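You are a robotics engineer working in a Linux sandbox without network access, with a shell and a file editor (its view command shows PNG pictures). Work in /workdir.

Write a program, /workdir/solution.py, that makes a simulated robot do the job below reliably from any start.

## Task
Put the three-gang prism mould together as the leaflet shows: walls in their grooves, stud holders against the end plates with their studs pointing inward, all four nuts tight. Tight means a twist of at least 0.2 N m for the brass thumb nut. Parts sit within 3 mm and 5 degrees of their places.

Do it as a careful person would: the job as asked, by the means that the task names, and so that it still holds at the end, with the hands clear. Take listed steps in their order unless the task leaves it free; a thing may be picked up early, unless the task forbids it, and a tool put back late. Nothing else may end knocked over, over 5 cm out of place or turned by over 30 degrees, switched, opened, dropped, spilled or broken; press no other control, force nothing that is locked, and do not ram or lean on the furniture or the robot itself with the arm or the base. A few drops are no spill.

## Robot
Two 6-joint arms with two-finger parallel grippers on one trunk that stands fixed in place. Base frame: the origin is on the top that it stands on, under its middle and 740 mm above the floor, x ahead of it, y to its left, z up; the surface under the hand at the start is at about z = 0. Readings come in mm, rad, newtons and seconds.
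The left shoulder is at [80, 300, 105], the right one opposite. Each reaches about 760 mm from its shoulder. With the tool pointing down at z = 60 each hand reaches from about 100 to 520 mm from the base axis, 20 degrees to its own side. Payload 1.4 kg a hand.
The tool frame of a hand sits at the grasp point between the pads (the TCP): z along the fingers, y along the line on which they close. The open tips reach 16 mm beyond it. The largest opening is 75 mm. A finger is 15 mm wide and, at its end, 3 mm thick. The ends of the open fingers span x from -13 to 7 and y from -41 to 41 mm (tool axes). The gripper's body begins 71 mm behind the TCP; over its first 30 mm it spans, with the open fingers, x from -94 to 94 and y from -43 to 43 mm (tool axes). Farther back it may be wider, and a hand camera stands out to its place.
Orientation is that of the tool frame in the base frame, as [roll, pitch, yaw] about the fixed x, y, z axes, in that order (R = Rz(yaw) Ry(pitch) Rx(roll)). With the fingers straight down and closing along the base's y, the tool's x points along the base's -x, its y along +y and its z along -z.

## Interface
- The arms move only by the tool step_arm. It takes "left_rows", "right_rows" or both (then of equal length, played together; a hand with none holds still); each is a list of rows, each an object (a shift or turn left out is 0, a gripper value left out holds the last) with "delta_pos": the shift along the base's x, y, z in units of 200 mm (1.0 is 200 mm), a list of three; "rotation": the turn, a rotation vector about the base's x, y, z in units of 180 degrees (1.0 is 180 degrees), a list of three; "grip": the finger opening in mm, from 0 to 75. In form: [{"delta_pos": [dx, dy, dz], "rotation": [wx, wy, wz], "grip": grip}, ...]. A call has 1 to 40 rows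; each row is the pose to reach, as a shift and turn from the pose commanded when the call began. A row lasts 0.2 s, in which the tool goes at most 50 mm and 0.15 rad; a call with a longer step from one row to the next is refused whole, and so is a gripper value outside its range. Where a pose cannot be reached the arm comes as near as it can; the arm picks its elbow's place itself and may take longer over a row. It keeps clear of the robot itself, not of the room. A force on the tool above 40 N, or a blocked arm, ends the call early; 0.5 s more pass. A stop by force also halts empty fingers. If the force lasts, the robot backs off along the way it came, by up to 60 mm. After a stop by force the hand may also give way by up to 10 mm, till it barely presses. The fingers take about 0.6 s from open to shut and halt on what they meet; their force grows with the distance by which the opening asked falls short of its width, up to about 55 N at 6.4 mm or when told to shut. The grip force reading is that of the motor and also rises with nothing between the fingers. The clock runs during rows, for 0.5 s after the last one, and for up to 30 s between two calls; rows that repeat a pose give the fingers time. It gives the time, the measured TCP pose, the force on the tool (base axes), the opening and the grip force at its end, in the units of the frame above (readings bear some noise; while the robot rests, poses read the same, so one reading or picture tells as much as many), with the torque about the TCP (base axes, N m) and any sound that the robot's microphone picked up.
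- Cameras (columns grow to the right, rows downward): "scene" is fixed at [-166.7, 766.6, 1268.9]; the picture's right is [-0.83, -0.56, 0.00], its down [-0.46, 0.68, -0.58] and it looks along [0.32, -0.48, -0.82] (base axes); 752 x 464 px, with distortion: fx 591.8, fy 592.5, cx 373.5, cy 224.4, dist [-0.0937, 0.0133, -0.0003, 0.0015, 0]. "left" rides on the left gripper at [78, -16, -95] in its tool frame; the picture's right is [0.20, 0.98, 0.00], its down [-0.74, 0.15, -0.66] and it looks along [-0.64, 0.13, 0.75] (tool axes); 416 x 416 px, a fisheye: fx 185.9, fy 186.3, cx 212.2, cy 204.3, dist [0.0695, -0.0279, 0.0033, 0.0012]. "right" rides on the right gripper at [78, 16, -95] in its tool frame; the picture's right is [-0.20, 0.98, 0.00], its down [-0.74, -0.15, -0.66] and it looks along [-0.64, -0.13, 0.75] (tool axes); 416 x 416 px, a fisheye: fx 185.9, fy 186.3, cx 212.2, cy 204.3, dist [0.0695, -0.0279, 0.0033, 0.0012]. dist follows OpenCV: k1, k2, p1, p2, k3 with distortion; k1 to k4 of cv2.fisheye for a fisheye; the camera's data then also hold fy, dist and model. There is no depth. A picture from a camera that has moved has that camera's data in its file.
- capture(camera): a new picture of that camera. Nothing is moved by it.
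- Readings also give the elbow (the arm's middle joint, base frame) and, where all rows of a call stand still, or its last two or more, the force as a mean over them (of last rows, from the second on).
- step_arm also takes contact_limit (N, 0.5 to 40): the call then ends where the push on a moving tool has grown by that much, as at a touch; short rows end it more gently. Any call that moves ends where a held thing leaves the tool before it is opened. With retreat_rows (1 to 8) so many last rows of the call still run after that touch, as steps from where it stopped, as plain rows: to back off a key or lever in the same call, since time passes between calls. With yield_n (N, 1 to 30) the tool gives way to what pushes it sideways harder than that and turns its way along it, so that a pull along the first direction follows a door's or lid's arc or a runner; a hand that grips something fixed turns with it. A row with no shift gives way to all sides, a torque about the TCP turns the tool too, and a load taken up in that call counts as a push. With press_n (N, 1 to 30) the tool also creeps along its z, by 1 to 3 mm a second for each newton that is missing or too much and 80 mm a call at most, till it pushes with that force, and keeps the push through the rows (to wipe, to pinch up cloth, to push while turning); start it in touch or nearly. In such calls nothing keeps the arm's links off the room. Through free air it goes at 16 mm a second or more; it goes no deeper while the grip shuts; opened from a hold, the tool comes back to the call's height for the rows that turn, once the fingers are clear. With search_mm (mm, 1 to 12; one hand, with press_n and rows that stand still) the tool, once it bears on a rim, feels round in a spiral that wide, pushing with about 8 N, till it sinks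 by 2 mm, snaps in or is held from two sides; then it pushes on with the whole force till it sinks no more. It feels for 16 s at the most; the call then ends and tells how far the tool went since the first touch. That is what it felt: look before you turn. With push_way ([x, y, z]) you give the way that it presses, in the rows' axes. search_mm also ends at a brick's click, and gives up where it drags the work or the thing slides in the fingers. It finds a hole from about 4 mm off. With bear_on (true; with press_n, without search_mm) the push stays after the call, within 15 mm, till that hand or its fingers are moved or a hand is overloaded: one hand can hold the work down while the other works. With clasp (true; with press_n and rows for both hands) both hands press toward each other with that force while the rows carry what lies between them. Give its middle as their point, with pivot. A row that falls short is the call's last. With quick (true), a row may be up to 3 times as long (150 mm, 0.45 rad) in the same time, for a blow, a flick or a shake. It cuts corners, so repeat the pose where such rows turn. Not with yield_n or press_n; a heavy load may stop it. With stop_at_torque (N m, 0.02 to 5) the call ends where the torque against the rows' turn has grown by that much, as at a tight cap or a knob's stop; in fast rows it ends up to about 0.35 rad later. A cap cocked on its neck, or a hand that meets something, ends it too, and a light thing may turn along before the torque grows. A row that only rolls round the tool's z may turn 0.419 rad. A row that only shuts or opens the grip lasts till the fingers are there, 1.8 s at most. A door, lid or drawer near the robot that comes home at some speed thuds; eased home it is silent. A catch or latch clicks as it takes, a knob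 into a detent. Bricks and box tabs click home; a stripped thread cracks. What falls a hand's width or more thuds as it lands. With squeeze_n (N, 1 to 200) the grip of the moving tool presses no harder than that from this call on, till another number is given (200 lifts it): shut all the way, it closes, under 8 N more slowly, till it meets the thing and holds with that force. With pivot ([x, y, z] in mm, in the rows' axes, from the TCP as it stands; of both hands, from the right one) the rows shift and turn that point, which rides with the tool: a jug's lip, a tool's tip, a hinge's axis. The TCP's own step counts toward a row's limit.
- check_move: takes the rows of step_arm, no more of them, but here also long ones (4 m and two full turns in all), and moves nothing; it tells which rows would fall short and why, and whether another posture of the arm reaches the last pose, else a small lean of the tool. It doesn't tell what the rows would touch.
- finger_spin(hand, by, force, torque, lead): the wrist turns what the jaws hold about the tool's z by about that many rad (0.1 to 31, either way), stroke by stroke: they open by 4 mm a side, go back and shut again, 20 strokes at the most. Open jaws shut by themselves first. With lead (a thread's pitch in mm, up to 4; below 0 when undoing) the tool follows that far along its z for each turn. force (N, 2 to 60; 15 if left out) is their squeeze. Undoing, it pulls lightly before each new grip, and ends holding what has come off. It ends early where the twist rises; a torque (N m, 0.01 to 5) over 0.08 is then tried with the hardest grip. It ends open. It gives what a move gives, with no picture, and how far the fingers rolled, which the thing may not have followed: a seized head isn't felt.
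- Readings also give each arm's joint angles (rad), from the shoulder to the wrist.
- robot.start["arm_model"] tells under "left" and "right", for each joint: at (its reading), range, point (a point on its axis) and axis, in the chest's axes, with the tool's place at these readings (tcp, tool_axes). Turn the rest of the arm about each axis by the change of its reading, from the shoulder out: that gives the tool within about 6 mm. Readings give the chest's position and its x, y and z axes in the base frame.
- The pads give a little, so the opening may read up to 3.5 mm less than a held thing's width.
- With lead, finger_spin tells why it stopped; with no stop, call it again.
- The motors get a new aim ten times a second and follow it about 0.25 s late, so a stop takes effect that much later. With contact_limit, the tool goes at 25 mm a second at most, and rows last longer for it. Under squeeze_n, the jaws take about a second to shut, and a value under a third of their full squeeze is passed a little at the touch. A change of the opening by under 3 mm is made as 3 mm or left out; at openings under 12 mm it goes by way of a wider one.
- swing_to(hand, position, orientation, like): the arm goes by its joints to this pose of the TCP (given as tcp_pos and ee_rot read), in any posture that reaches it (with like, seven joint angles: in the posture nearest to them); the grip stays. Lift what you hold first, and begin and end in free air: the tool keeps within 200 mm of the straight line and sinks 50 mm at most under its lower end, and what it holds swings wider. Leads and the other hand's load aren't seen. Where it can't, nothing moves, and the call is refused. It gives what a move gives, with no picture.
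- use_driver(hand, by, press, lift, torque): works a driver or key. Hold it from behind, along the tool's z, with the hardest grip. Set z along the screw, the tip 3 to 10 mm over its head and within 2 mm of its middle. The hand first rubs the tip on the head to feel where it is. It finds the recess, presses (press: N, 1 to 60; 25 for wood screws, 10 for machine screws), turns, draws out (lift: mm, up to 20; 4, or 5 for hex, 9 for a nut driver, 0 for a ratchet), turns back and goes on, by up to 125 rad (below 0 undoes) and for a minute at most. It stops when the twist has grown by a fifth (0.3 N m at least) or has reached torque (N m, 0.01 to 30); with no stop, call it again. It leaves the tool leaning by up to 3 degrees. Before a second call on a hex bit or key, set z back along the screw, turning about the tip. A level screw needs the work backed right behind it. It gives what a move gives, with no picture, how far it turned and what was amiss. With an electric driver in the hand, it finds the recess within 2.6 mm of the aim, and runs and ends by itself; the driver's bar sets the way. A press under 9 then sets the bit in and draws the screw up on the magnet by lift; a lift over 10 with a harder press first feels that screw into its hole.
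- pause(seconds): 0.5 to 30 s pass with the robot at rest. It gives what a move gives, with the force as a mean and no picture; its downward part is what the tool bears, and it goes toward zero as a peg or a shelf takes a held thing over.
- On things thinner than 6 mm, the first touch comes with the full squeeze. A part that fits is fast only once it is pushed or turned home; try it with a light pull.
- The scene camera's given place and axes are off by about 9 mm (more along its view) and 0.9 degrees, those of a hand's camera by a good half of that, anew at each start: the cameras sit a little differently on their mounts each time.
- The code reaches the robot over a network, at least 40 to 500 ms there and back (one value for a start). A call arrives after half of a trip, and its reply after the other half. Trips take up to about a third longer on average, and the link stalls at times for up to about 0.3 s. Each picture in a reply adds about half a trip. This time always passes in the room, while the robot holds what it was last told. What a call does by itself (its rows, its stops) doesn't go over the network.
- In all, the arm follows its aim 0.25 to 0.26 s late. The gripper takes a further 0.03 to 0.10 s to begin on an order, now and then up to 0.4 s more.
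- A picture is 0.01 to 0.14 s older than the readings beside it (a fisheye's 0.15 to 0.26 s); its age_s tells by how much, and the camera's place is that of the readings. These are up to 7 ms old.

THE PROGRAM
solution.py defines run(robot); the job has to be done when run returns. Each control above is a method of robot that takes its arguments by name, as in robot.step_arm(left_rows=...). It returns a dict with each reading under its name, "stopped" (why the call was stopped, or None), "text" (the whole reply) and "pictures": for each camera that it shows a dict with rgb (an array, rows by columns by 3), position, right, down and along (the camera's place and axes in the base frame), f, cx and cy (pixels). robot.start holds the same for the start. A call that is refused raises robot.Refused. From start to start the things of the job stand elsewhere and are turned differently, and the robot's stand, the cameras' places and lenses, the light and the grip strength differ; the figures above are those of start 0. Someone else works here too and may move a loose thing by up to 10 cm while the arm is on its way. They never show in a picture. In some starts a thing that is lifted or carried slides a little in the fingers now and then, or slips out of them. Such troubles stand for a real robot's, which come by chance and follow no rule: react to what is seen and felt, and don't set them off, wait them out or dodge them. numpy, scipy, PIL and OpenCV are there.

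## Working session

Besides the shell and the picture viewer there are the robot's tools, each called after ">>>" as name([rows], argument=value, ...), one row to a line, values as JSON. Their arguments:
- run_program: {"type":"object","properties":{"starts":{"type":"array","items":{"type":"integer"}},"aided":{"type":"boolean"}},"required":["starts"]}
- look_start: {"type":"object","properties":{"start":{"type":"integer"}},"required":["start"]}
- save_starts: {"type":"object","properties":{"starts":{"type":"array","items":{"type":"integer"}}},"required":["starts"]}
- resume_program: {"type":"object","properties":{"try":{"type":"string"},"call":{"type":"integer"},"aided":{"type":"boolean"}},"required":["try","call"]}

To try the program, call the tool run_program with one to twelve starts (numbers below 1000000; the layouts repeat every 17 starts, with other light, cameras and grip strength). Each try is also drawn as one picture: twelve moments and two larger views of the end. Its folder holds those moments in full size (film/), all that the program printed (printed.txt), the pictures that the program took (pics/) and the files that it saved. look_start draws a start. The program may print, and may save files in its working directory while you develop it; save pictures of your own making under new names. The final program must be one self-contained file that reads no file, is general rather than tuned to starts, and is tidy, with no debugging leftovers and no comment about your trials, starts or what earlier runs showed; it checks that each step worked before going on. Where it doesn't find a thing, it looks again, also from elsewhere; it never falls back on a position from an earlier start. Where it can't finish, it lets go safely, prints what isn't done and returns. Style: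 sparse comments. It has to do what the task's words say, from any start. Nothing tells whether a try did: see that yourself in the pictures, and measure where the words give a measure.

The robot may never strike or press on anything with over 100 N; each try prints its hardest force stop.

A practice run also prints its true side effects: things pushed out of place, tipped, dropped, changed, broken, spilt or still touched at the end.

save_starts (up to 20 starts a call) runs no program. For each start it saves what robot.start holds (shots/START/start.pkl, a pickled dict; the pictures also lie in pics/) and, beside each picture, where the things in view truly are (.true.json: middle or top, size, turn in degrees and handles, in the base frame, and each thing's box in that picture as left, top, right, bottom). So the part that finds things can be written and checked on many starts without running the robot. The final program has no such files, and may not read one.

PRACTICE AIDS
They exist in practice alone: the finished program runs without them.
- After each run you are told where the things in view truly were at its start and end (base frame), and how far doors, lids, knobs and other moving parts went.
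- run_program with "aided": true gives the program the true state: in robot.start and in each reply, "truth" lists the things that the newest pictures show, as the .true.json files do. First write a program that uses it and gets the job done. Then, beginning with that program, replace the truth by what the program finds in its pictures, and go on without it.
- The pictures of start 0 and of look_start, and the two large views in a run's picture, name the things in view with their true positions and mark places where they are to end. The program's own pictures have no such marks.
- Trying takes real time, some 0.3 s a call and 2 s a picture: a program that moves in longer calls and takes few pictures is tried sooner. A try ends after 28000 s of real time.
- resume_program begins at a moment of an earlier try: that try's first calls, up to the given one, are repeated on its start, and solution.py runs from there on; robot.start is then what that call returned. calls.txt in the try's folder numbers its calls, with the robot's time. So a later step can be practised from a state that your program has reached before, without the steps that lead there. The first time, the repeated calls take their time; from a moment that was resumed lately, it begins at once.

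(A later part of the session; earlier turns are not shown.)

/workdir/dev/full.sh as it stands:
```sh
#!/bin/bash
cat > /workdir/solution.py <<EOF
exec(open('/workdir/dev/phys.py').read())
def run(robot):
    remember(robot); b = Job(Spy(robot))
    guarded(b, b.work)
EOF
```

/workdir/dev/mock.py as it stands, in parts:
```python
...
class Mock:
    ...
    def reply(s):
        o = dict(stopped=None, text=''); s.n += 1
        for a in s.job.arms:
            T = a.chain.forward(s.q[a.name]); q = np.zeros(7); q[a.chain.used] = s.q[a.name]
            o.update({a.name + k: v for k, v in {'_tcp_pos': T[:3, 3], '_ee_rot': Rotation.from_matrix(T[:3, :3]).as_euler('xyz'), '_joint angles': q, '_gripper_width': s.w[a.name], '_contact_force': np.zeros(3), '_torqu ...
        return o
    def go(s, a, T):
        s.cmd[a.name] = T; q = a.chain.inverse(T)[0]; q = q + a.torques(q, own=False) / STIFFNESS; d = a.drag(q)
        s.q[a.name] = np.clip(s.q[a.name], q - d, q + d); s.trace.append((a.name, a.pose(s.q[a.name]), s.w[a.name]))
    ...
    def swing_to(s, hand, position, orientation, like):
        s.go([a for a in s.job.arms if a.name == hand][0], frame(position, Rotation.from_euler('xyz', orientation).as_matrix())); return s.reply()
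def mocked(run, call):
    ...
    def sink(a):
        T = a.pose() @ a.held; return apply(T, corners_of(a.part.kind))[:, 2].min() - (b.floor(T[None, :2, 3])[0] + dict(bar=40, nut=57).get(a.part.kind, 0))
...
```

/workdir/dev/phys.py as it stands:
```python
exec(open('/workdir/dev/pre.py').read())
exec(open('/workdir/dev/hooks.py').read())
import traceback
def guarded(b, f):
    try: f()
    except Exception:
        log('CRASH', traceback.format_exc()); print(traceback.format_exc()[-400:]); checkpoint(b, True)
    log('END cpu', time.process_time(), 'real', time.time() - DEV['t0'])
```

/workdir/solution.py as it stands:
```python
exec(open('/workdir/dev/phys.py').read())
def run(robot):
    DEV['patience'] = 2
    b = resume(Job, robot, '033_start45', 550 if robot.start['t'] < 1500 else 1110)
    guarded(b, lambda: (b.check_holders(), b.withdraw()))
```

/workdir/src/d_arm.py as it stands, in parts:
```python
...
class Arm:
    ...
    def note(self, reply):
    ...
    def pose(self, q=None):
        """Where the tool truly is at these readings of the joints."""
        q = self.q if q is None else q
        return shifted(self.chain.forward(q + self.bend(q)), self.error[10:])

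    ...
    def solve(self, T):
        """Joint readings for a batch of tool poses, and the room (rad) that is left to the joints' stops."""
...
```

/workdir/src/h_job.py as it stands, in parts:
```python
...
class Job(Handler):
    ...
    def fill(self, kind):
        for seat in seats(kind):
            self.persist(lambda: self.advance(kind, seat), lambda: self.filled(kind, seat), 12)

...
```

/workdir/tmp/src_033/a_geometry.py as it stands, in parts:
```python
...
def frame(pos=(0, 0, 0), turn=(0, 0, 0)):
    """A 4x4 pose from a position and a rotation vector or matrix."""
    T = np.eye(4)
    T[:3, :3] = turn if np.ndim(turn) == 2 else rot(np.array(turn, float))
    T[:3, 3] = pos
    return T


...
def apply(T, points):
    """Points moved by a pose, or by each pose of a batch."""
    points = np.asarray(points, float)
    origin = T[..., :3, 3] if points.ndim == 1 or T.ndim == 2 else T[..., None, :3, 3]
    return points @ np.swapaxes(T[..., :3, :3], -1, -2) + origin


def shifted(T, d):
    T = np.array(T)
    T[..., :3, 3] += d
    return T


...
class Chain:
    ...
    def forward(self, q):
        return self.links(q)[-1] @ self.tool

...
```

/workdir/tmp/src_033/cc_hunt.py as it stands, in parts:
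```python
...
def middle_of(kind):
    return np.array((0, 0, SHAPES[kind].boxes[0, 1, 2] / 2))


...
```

```bash
cd /workdir; ls runs/033_start41/ckpt runs/033_start43/ckpt | head -100 | tr '\n' ' '; cat > tmp/m1.py <<'EOF'
exec(open('/workdir/dev/mock.py').read())
import sys
run, call = sys.argv[1], int(sys.argv[2])
b, m = mocked(run, call)
print([(p.kind, p.seat is not None) for p in b.parts])
b.audit = lambda: None
lines=[]
def log(*a):
    if a[0] in ('PLAN','TROUBLE','RESULT','PINCH','route') and (a[0]!='route' or a[4]>4): print(*map(fmt,a))
def stop(a, g):
    p = a.pose()[:3, 3]; near = min((x for x in b.parts if x.kind in KINDS), key=lambda x: np.linalg.norm(apply(x.pose, middle_of(x.kind)) - p))
    if g <= 0: return KINDS[near.kind].widths[0]
    if near.kind in ('holder','end') and near.seat is not None and a.part is None and g < 22: return 21.6
    return g
m.stop = stop
t=time.process_time()
try:
    for kind in ('end','wall','holder','bar'): b.fill(kind)
except Stuck as e: print('STUCK', e)
print(time.process_time()-t, m.n, m.rows)
EOF
timeout 550 python3 tmp/m1.py 033_start41 $(ls runs/033_start41/ckpt | sed 's/.pkl//' | sort -n | head -1) 2>&1 | cut -c1-200 | tail -60
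```

```text
runs/033_start41/ckpt: 1025.pkl 1053.pkl 1081.pkl 110.pkl 1156.pkl 1215.pkl 1319.pkl 132.pkl 1349.pkl 1413.pkl 1441.pkl 1521.pkl 1537.pkl 1555.pkl 161.pkl 262.pkl 362.pkl 453.pkl 484.pkl 508.pkl 548.pkl 587.pkl 614.pkl 638.pkl 642.pkl 679.pkl 719.pkl 740.pkl 779.pkl 83.pkl 835.pkl 877.pkl 915.pkl 976.pkl  runs/033_start43/ckpt: 107.pkl 138.pkl 160.pkl 185.pkl 210.pkl 223.pkl 256.pkl 306.pkl 344.pkl 358.pkl 359.pkl 360.pkl 361.pkl 362.pkl 363.pkl 364.pkl 365.pkl 366.pkl 367.pkl 368.pkl 369.pkl 370.pkl 371.pkl 372.pkl 408.pkl RESULT end 2 0 [  5.08   8.19 -18.51] [ 2.52 -1.23 -0.19]
RESULT end 3 0 [  5.08   8.19 -18.51] [ 2.52 -1.23 -0.19]
TROUBLE the end plate does not go in
PLAN end 11.38 left [346.36 477.79   0.  ] [-0.21  0.   -0.98] [405.89  46.68  10.  ] True [11.38 11.48]
RESULT end 0 0 [  5.08   8.19 -18.51] [ 2.52 -1.23 -0.19]
RESULT end 1 0 [  5.08   8.19 -18.51] [ 2.52 -1.23 -0.19]
RESULT end 2 0 [  5.08   8.19 -18.51] [ 2.52 -1.23 -0.19]
RESULT end 3 0 [  5.08   8.19 -18.51] [ 2.52 -1.23 -0.19]
TROUBLE the end plate does not go in
PLAN end 10.59 left [139.14 -85.24   0.  ] [-0.31  0.   -0.95] [405.89  46.68  10.  ] True [10.59 17.44]
RESULT end 0 0 [  5.96   9.74 -12.91] [ 2.35 -1.11 -0.24]
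RESULT end 1 0 [  5.96   9.74 -12.91] [ 2.35 -1.11 -0.24]
RESULT end 2 0 [  5.96   9.74 -12.91] [ 2.35 -1.11 -0.24]
RESULT end 3 0 [  5.96   9.74 -12.91] [ 2.35 -1.11 -0.24]
TROUBLE the end plate does not go in
PLAN end 14.65 left [460.51 417.2    0.  ] [-0.21  0.   -0.98] [405.89  46.68  10.  ] True [14.65 16.7 ]
RESULT end 0 0 [  5.09   8.2  -18.54] [ 2.53 -1.23 -0.19]
RESULT end 1 0 [  5.09   8.2  -18.54] [ 2.53 -1.23 -0.19]
RESULT end 2 0 [  5.09   8.2  -18.54] [ 2.53 -1.23 -0.19]
RESULT end 3 0 [  5.09   8.2  -18.54] [ 2.53 -1.23 -0.19]
TROUBLE the end plate does not go in
PLAN end 20.25 left [405.69 477.81   0.  ] [-0.21  0.   -0.98] [405.89  46.68  10.  ] True [21.72 20.25]
RESULT end 0 0 [  5.08   8.19 -18.52] [ 2.52 -1.23 -0.19]
RESULT end 1 0 [  5.08   8.19 -18.52] [ 2.52 -1.23 -0.19]
RESULT end 2 0 [  5.08   8.19 -18.52] [ 2.52 -1.23 -0.19]
RESULT end 3 0 [  5.08   8.19 -18.52] [ 2.52 -1.23 -0.19]
TROUBLE the end plate does not go in
PLAN end 15.08 left [287.1  181.66   0.  ] [-0.21  0.   -0.98] [405.89  46.68  10.  ] True [15.08 21.46]
RESULT end 0 0 [  5.07   8.18 -18.45] [ 2.52 -1.23 -0.2 ]
RESULT end 1 0 [  5.07   8.18 -18.45] [ 2.52 -1.23 -0.2 ]
RESULT end 2 0 [  5.07   8.18 -18.45] [ 2.52 -1.23 -0.2 ]
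RESULT end 3 0 [  5.07   8.18 -18.45] [ 2.52 -1.23 -0.2 ]
TROUBLE the end plate does not go in
PLAN end 27.15 left [198.1  418.22   0.  ] [-0.31  0.   -0.95] [405.89  46.68  10.  ] True [27.15 34.06]
RESULT end 0 0 [  6.62  10.81 -11.75] [ 2.44 -1.19 -0.24]
RESULT end 1 0 [  6.62  10.81 -11.75] [ 2.44 -1.19 -0.24]
RESULT end 2 0 [  6.62  10.81 -11.75] [ 2.44 -1.19 -0.24]
RESULT end 3 0 [  6.62  10.81 -11.75] [ 2.44 -1.19 -0.24]
TROUBLE the end plate does not go in
PLAN end 21.33 left [346.86 418.57   0.  ] [-0.31  0.   -0.95] [405.89  46.68  10.  ] True [21.33 25.54]
RESULT end 0 0 [  5.95   9.72 -12.91] [ 2.35 -1.11 -0.24]
RESULT end 1 0 [  5.95   9.72 -12.91] [ 2.35 -1.11 -0.24]
RESULT end 2 0 [  5.95   9.72 -12.91] [ 2.35 -1.11 -0.24]
RESULT end 3 0 [  5.95   9.72 -12.91] [ 2.35 -1.11 -0.24]
TROUBLE the end plate does not go in
PLAN end 27.47 left [283.41 416.49   0.  ] [-0.41  0.   -0.91] [405.89  46.68  10.  ] True [27.47 29.76]
RESULT end 0 0 [  7.63  13.03 -10.77] [ 2.8  -1.26 -0.33]
RESULT end 1 0 [  7.63  13.03 -10.77] [ 2.79 -1.26 -0.33]
RESULT end 2 0 [  7.63  13.03 -10.77] [ 2.79 -1.26 -0.33]
RESULT end 3 0 [  7.63  13.03 -10.77] [ 2.79 -1.26 -0.33]
TROUBLE the end plate does not go in
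route left 4 -0.75 5
PLAN end 32.53 left [254.27 -78.28   0.  ] [-0.31  0.   -0.95] [405.89  46.68  10.  ] True [32.53 39.34]
RESULT end 0 0 [  5.28   8.58 -14.31] [ 2.26 -1.03 -0.23]
RESULT end 1 0 [  5.28   8.58 -14.31] [ 2.26 -1.03 -0.23]
RESULT end 2 0 [  5.28   8.58 -14.31] [ 2.26 -1.03 -0.23]
RESULT end 3 0 [  5.28   8.58 -14.31] [ 2.26 -1.03 -0.23]
TROUBLE the end plate does not go in
STUCK the end plate does not go in
27.213037652 491 4443
```

```bash
cd /workdir; python3 - <<'EOF'
s=open('dev/mock.py').read()
s=s.replace("""        s.go([a for a in s.job.arms if a.name == hand][0], frame(position, Rotation.from_euler('xyz', orientation).as_matrix())); return s.reply()""",
"""        s.cmd[hand] = frame(position, Rotation.from_euler('xyz', orientation).as_matrix()); return s.reply()""")
open('dev/mock.py','w').write(s)
EOF
timeout 550 python3 tmp/m1.py 033_start41 83 2>&1 | cut -c1-170 | tail -70
```

```text
RESULT end 3 0 [-4.76 -1.29  0.29] [-0.06 -0.02  0.15]
TROUBLE the end plate does not go in
PLAN end 20.24 right [ 140.4  -449.64    0.  ] [ 0.31  0.   -0.95] [ 385.33 -142.21   10.  ] True [20.24]
RESULT end 0 0 [-4.39 -0.53  0.78] [ 0.08 -0.02  0.17]
PLAN wall 11.05 left [341.6  249.27   0.  ] [-0.1   0.   -0.99] [290. 120.   0.] False [20.97 20.94 20.94 20.92 11.05 11.06 11.09]
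PLAN wall 6.61 right [290.27 120.22   0.  ] [ 0.41  0.   -0.91] [470.17 -55.89  10.  ] True [ 6.61 20.85 20.94 20.92]
RESULT wall 0 0 [-4.79 -0.13 -8.91] [0.72 0.43 0.29]
RESULT wall 1 0 [-4.79 -0.13 -8.91] [0.72 0.43 0.29]
RESULT wall 2 0 [-4.79 -0.13 -8.91] [0.72 0.43 0.29]
RESULT wall 3 0 [-4.79 -0.13 -8.91] [0.72 0.43 0.29]
TROUBLE the wall does not go in
PLAN wall 9.85 right [259.91 -30.16   0.  ] [ 0.31  0.   -0.95] [470.17 -55.89  10.  ] True [24.19  9.85 24.28 24.69]
RESULT wall 0 0 [ -5.72   0.78 -14.34] [1.3  0.88 0.31]
RESULT wall 1 0 [ -5.72   0.78 -14.34] [1.3  0.88 0.31]
RESULT wall 2 0 [ -5.72   0.78 -14.34] [1.3  0.88 0.31]
RESULT wall 3 0 [ -5.72   0.78 -14.34] [1.3  0.88 0.31]
TROUBLE the wall does not go in
PLAN wall 10.88 right [ 499.7  -270.03    0.  ] [ 0.41  0.   -0.91] [470.17 -55.89  10.  ] True [27.19 10.88 28.06 29.6 ]
RESULT wall 0 0 [-4.78 -0.14 -8.89] [0.72 0.43 0.29]
RESULT wall 1 0 [-4.78 -0.13 -8.89] [0.72 0.43 0.29]
RESULT wall 2 0 [-4.78 -0.13 -8.89] [0.72 0.43 0.29]
RESULT wall 3 0 [-4.78 -0.13 -8.89] [0.72 0.43 0.29]
TROUBLE the wall does not go in
route right 2 -0.56 5
PLAN wall 12.94 right [ 110.23 -119.91    0.  ] [ 0.41  0.   -0.91] [470.17 -55.89  10.  ] True [12.94 29.74 29.43 31.06]
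route right 4 -2.74 5
RESULT wall 0 0 [-4.77 -0.15 -8.8 ] [0.71 0.42 0.29]
RESULT wall 1 0 [-4.77 -0.15 -8.8 ] [0.71 0.42 0.29]
RESULT wall 2 0 [-4.77 -0.15 -8.8 ] [0.71 0.42 0.29]
RESULT wall 3 0 [-4.77 -0.15 -8.8 ] [0.71 0.42 0.29]
TROUBLE the wall does not go in
PLAN wall 17.91 right [ 379.75 -210.06    0.  ] [ 0.31  0.   -0.95] [470.17 -55.89  10.  ] True [31.   29.45 17.91 34.06 19.82]
RESULT wall 0 0 [ -5.72   0.78 -14.34] [1.3  0.88 0.31]
RESULT wall 1 0 [ -5.72   0.78 -14.34] [1.3  0.88 0.31]
RESULT wall 2 0 [ -5.72   0.78 -14.34] [1.3  0.88 0.31]
RESULT wall 3 0 [ -5.72   0.78 -14.34] [1.3  0.88 0.31]
TROUBLE the wall does not go in
PLAN wall 19.55 right [ 139.86 -450.24    0.  ] [ 0.31  0.   -0.95] [470.17 -55.89  10.  ] True [36.7  32.33 19.55 37.78]
RESULT wall 0 0 [ -5.72   0.77 -14.34] [1.3  0.88 0.31]
RESULT wall 1 0 [ -5.72   0.77 -14.34] [1.3  0.88 0.31]
RESULT wall 2 0 [ -5.72   0.77 -14.34] [1.3  0.88 0.31]
RESULT wall 3 0 [ -5.72   0.77 -14.34] [1.3  0.88 0.31]
TROUBLE the wall does not go in
PLAN wall 21.99 right [ 499.71 -359.97    0.  ] [ 0.41  0.   -0.91] [470.17 -55.89  10.  ] True [44.48 44.18 21.99 48.13 22.74 22.01]
RESULT wall 0 0 [-4.78 -0.13 -8.89] [0.72 0.43 0.29]
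RESULT wall 1 0 [-4.78 -0.13 -8.89] [0.72 0.43 0.29]
RESULT wall 2 0 [-4.78 -0.13 -8.89] [0.72 0.43 0.29]
RESULT wall 3 0 [-4.78 -0.13 -8.89] [0.72 0.43 0.29]
TROUBLE the wall does not go in
PLAN wall 28.20 right [ 469.64 -329.97    0.  ] [ 0.31  0.   -0.95] [470.17 -55.89  10.  ] True [47.81 47.18 46.39 28.2 ]
RESULT wall 0 0 [ -5.72   0.78 -14.34] [1.3  0.88 0.31]
RESULT wall 1 0 [ -5.72   0.78 -14.34] [1.3  0.88 0.31]
RESULT wall 2 0 [ -5.72   0.78 -14.34] [1.3  0.88 0.31]
RESULT wall 3 0 [ -5.72   0.78 -14.34] [1.3  0.88 0.31]
TROUBLE the wall does not go in
PLAN wall 27.54 left [469.09 272.78   0.  ] [-0.31  0.   -0.95] [290. 120.   0.] False [40.32 39.4  30.16 42.09 27.54 29.28]
PLAN wall 24.88 right [290.35 120.3    0.  ] [ 0.41  0.   -0.91] [470.17 -55.89  10.  ] True [24.88 31.01 42.39 44.11 27.54]
RESULT wall 0 0 [-4.79 -0.13 -8.91] [0.72 0.43 0.29]
RESULT wall 1 0 [-4.79 -0.13 -8.91] [0.72 0.43 0.29]
RESULT wall 2 0 [-4.79 -0.13 -8.91] [0.72 0.43 0.29]
RESULT wall 3 0 [-4.79 -0.13 -8.91] [0.72 0.43 0.29]
TROUBLE the wall does not go in
PLAN wall 23.94 right [ 439.94 -269.95    0.  ] [ 0.31  0.   -0.95] [470.17 -55.89  10.  ] True [23.94 46.3  27.35 44.46 25.19]
RESULT wall 0 0 [ -5.72   0.78 -14.34] [1.3  0.88 0.31]
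RESULT wall 1 0 [ -5.72   0.78 -14.34] [1.3  0.88 0.31]
RESULT wall 2 0 [ -5.72   0.78 -14.34] [1.3  0.88 0.31]
RESULT wall 3 0 [ -5.72   0.78 -14.34] [1.3  0.88 0.31]
TROUBLE the wall does not go in
STUCK the wall does not go in
74.167044559 1069 9326
```

```bash
cd /workdir; python3 - <<'EOF'
s=open('tmp/m1.py').read()
s=s.replace("t=time.process_time()","""def wig(arm, *a, **k):
    T = shifted(arm.pose(), -Z * m.sink(arm)); q = arm.solve(T)[0]; m.q[arm.name] = q; m.cmd[arm.name] = arm.chain.forward(q); arm.note(m.reply()); arm.aim = q
b.wiggle = wig
t=time.process_time()""")
open('tmp/m1.py','w').write(s)
EOF
timeout 550 python3 tmp/m1.py 033_start41 83 2>&1 | cut -c1-170 | tail -70
```

```text
PLAN holder 1.56 right [ 206.38 -194.89    0.  ] [ 0.1   0.   -0.99] [ 387.98 -117.85   10.  ] True [1.56 1.59]
RESULT holder 0 0 [ 0.55 -0.17  0.01] [-0.01 -0.05  0.08]
PINCH 21.60 [0. 0. 0.]
PLAN holder 1.49 right [ 332.96 -395.88    8.  ] [ 0.1   0.   -0.99] [ 338.27 -112.44   10.  ] True [1.49]
RESULT holder 0 0 [ 0.55 -0.15  0.  ] [-0.01 -0.06  0.08]
PINCH 21.60 [0. 0. 0.]
PLAN bar 9.70 right [ 252.01 -526.26    0.  ] [ 0.41  0.   -0.91] [405.89  46.68  50.  ] True [ 9.7   9.95 10.74 10.91]
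RESULT bar 0 0 [-0.01  0.   39.99] [ 0.  0. -0.]
RESULT bar 1 0 [-0.01  0.   39.99] [ 0.  0. -0.]
RESULT bar 2 0 [-0.01  0.   39.99] [ 0.  0. -0.]
RESULT bar 3 0 [-0.01  0.   39.99] [ 0.  0. -0.]
TROUBLE the clamp bar does not go in
PLAN bar 11.36 right [ 465.2  -300.15    0.  ] [ 0.41  0.   -0.91] [405.89  46.68  50.  ] True [11.71 11.36 12.94 13.29]
RESULT bar 0 0 [-0.01  0.   39.99] [ 0.  0. -0.]
RESULT bar 1 0 [-0.01  0.   39.99] [ 0.  0. -0.]
RESULT bar 2 0 [-0.01  0.   39.99] [ 0.  0. -0.]
RESULT bar 3 0 [-0.01  0.   39.99] [ 0.  0. -0.]
TROUBLE the clamp bar does not go in
PLAN bar 14.78 right [ 166.27 -358.72    0.  ] [ 0.41  0.   -0.91] [405.89  46.68  50.  ] True [14.78 16.09 18.22 18.35]
RESULT bar 0 0 [-0.01  0.   39.99] [ 0.  0. -0.]
RESULT bar 1 0 [-0.01  0.   39.99] [ 0.  0. -0.]
RESULT bar 2 0 [-0.01  0.   39.99] [ 0.  0. -0.]
RESULT bar 3 0 [-0.01  0.   39.99] [ 0.  0. -0.]
TROUBLE the clamp bar does not go in
PLAN bar 18.62 right [ 439.78 -476.19    0.  ] [ 0.41  0.   -0.91] [405.89  46.68  50.  ] True [18.62 19.8  21.99 22.17]
RESULT bar 0 0 [-0.01  0.   39.99] [ 0.  0. -0.]
RESULT bar 1 0 [-0.01  0.   39.99] [ 0.  0. -0.]
RESULT bar 2 0 [-0.01  0.   39.99] [ 0.  0. -0.]
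RESULT bar 3 0 [-0.01  0.   39.99] [ 0.  0. -0.]
TROUBLE the clamp bar does not go in
PLAN bar 20.22 right [ 465.52 -270.56    0.  ] [ 0.21  0.   -0.98] [200. 120.   0.] False [21.53 23.05 20.22 21.01]
PLAN bar 16.03 left [199.  117.2   0. ] [ 0.31  0.   -0.95] [405.89  46.68  50.  ] True [16.03 21.81]
RESULT bar 0 0 [ 0.01  0.02 40.01] [ 0. -0. -0.]
RESULT bar 1 0 [ 0.01  0.02 40.01] [ 0. -0. -0.]
RESULT bar 2 0 [ 0.01  0.02 40.01] [ 0. -0. -0.]
RESULT bar 3 0 [ 0.01  0.02 40.01] [ 0. -0. -0.]
TROUBLE the clamp bar does not go in
PLAN bar 20.21 left [375.42 152.29   0.  ] [ 0.21  0.   -0.98] [405.89  46.68  50.  ] True [23.54 20.21 22.73]
RESULT bar 0 0 [ 0.    0.01 40.01] [ 0. -0. -0.]
RESULT bar 1 0 [ 0.    0.01 40.01] [ 0. -0. -0.]
RESULT bar 2 0 [ 0.    0.01 40.01] [ 0. -0. -0.]
RESULT bar 3 0 [ 0.    0.01 40.01] [ 0. -0. -0.]
TROUBLE the clamp bar does not go in
PLAN bar 16.94 left [254.63 300.05   0.  ] [ 0.21  0.   -0.98] [405.89  46.68  50.  ] True [25.62 16.94]
RESULT bar 0 0 [-0.   -0.   40.01] [-0.  0. -0.]
RESULT bar 1 0 [-0.   -0.   40.01] [-0.  0. -0.]
RESULT bar 2 0 [-0.   -0.   40.01] [-0.  0. -0.]
RESULT bar 3 0 [-0.   -0.   40.01] [-0.  0. -0.]
TROUBLE the clamp bar does not go in
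PLAN bar 22.11 left [375.28 477.39   0.  ] [ 0.21  0.   -0.98] [405.89  46.68  50.  ] True [31.29 22.11 27.27]
RESULT bar 0 0 [-0.   -0.   40.01] [-0.  0. -0.]
RESULT bar 1 0 [-0.   -0.   40.01] [-0.  0. -0.]
RESULT bar 2 0 [-0.   -0.   40.01] [-0.  0. -0.]
RESULT bar 3 0 [-0.   -0.   40.01] [-0.  0. -0.]
TROUBLE the clamp bar does not go in
PLAN bar 28.24 right [ 226.12 -212.5     0.  ] [-0.21  0.   -0.98] [170. 120.   0.] False [29.71 28.79 28.24]
PLAN bar 24.40 left [314.76 182.56   0.  ] [ 0.21  0.   -0.98] [405.89  46.68  50.  ] True [24.4  28.99]
RESULT bar 0 0 [-0.   -0.   40.01] [-0.  0. -0.]
RESULT bar 1 0 [-0.   -0.   40.01] [-0.  0. -0.]
RESULT bar 2 0 [-0.   -0.   40.01] [-0.  0. -0.]
RESULT bar 3 0 [-0.   -0.   40.01] [-0.  0. -0.]
TROUBLE the clamp bar does not go in
PLAN bar 23.76 left [168.53 116.38   0.  ] [ 0.41  0.   -0.91] [405.89  46.68  50.  ] True [23.76 32.28]
RESULT bar 0 0 [ 0.02  0.03 40.02] [ 0.01 -0.   -0.  ]
RESULT bar 1 0 [ 0.02  0.03 40.02] [ 0.01 -0.   -0.  ]
RESULT bar 2 0 [ 0.02  0.03 40.02] [ 0.01 -0.   -0.  ]
RESULT bar 3 0 [ 0.02  0.03 40.02] [ 0.01 -0.   -0.  ]
TROUBLE the clamp bar does not go in
STUCK the clamp bar does not go in
66.109135322 620 3303
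```

```bash
cd /workdir; bash dev/full.sh; cat solution.py; cp -r src tmp/src_036
```

```text
exec(open('/workdir/dev/phys.py').read())
def run(robot):
    remember(robot); b = Job(Spy(robot))
    guarded(b, b.work)
```

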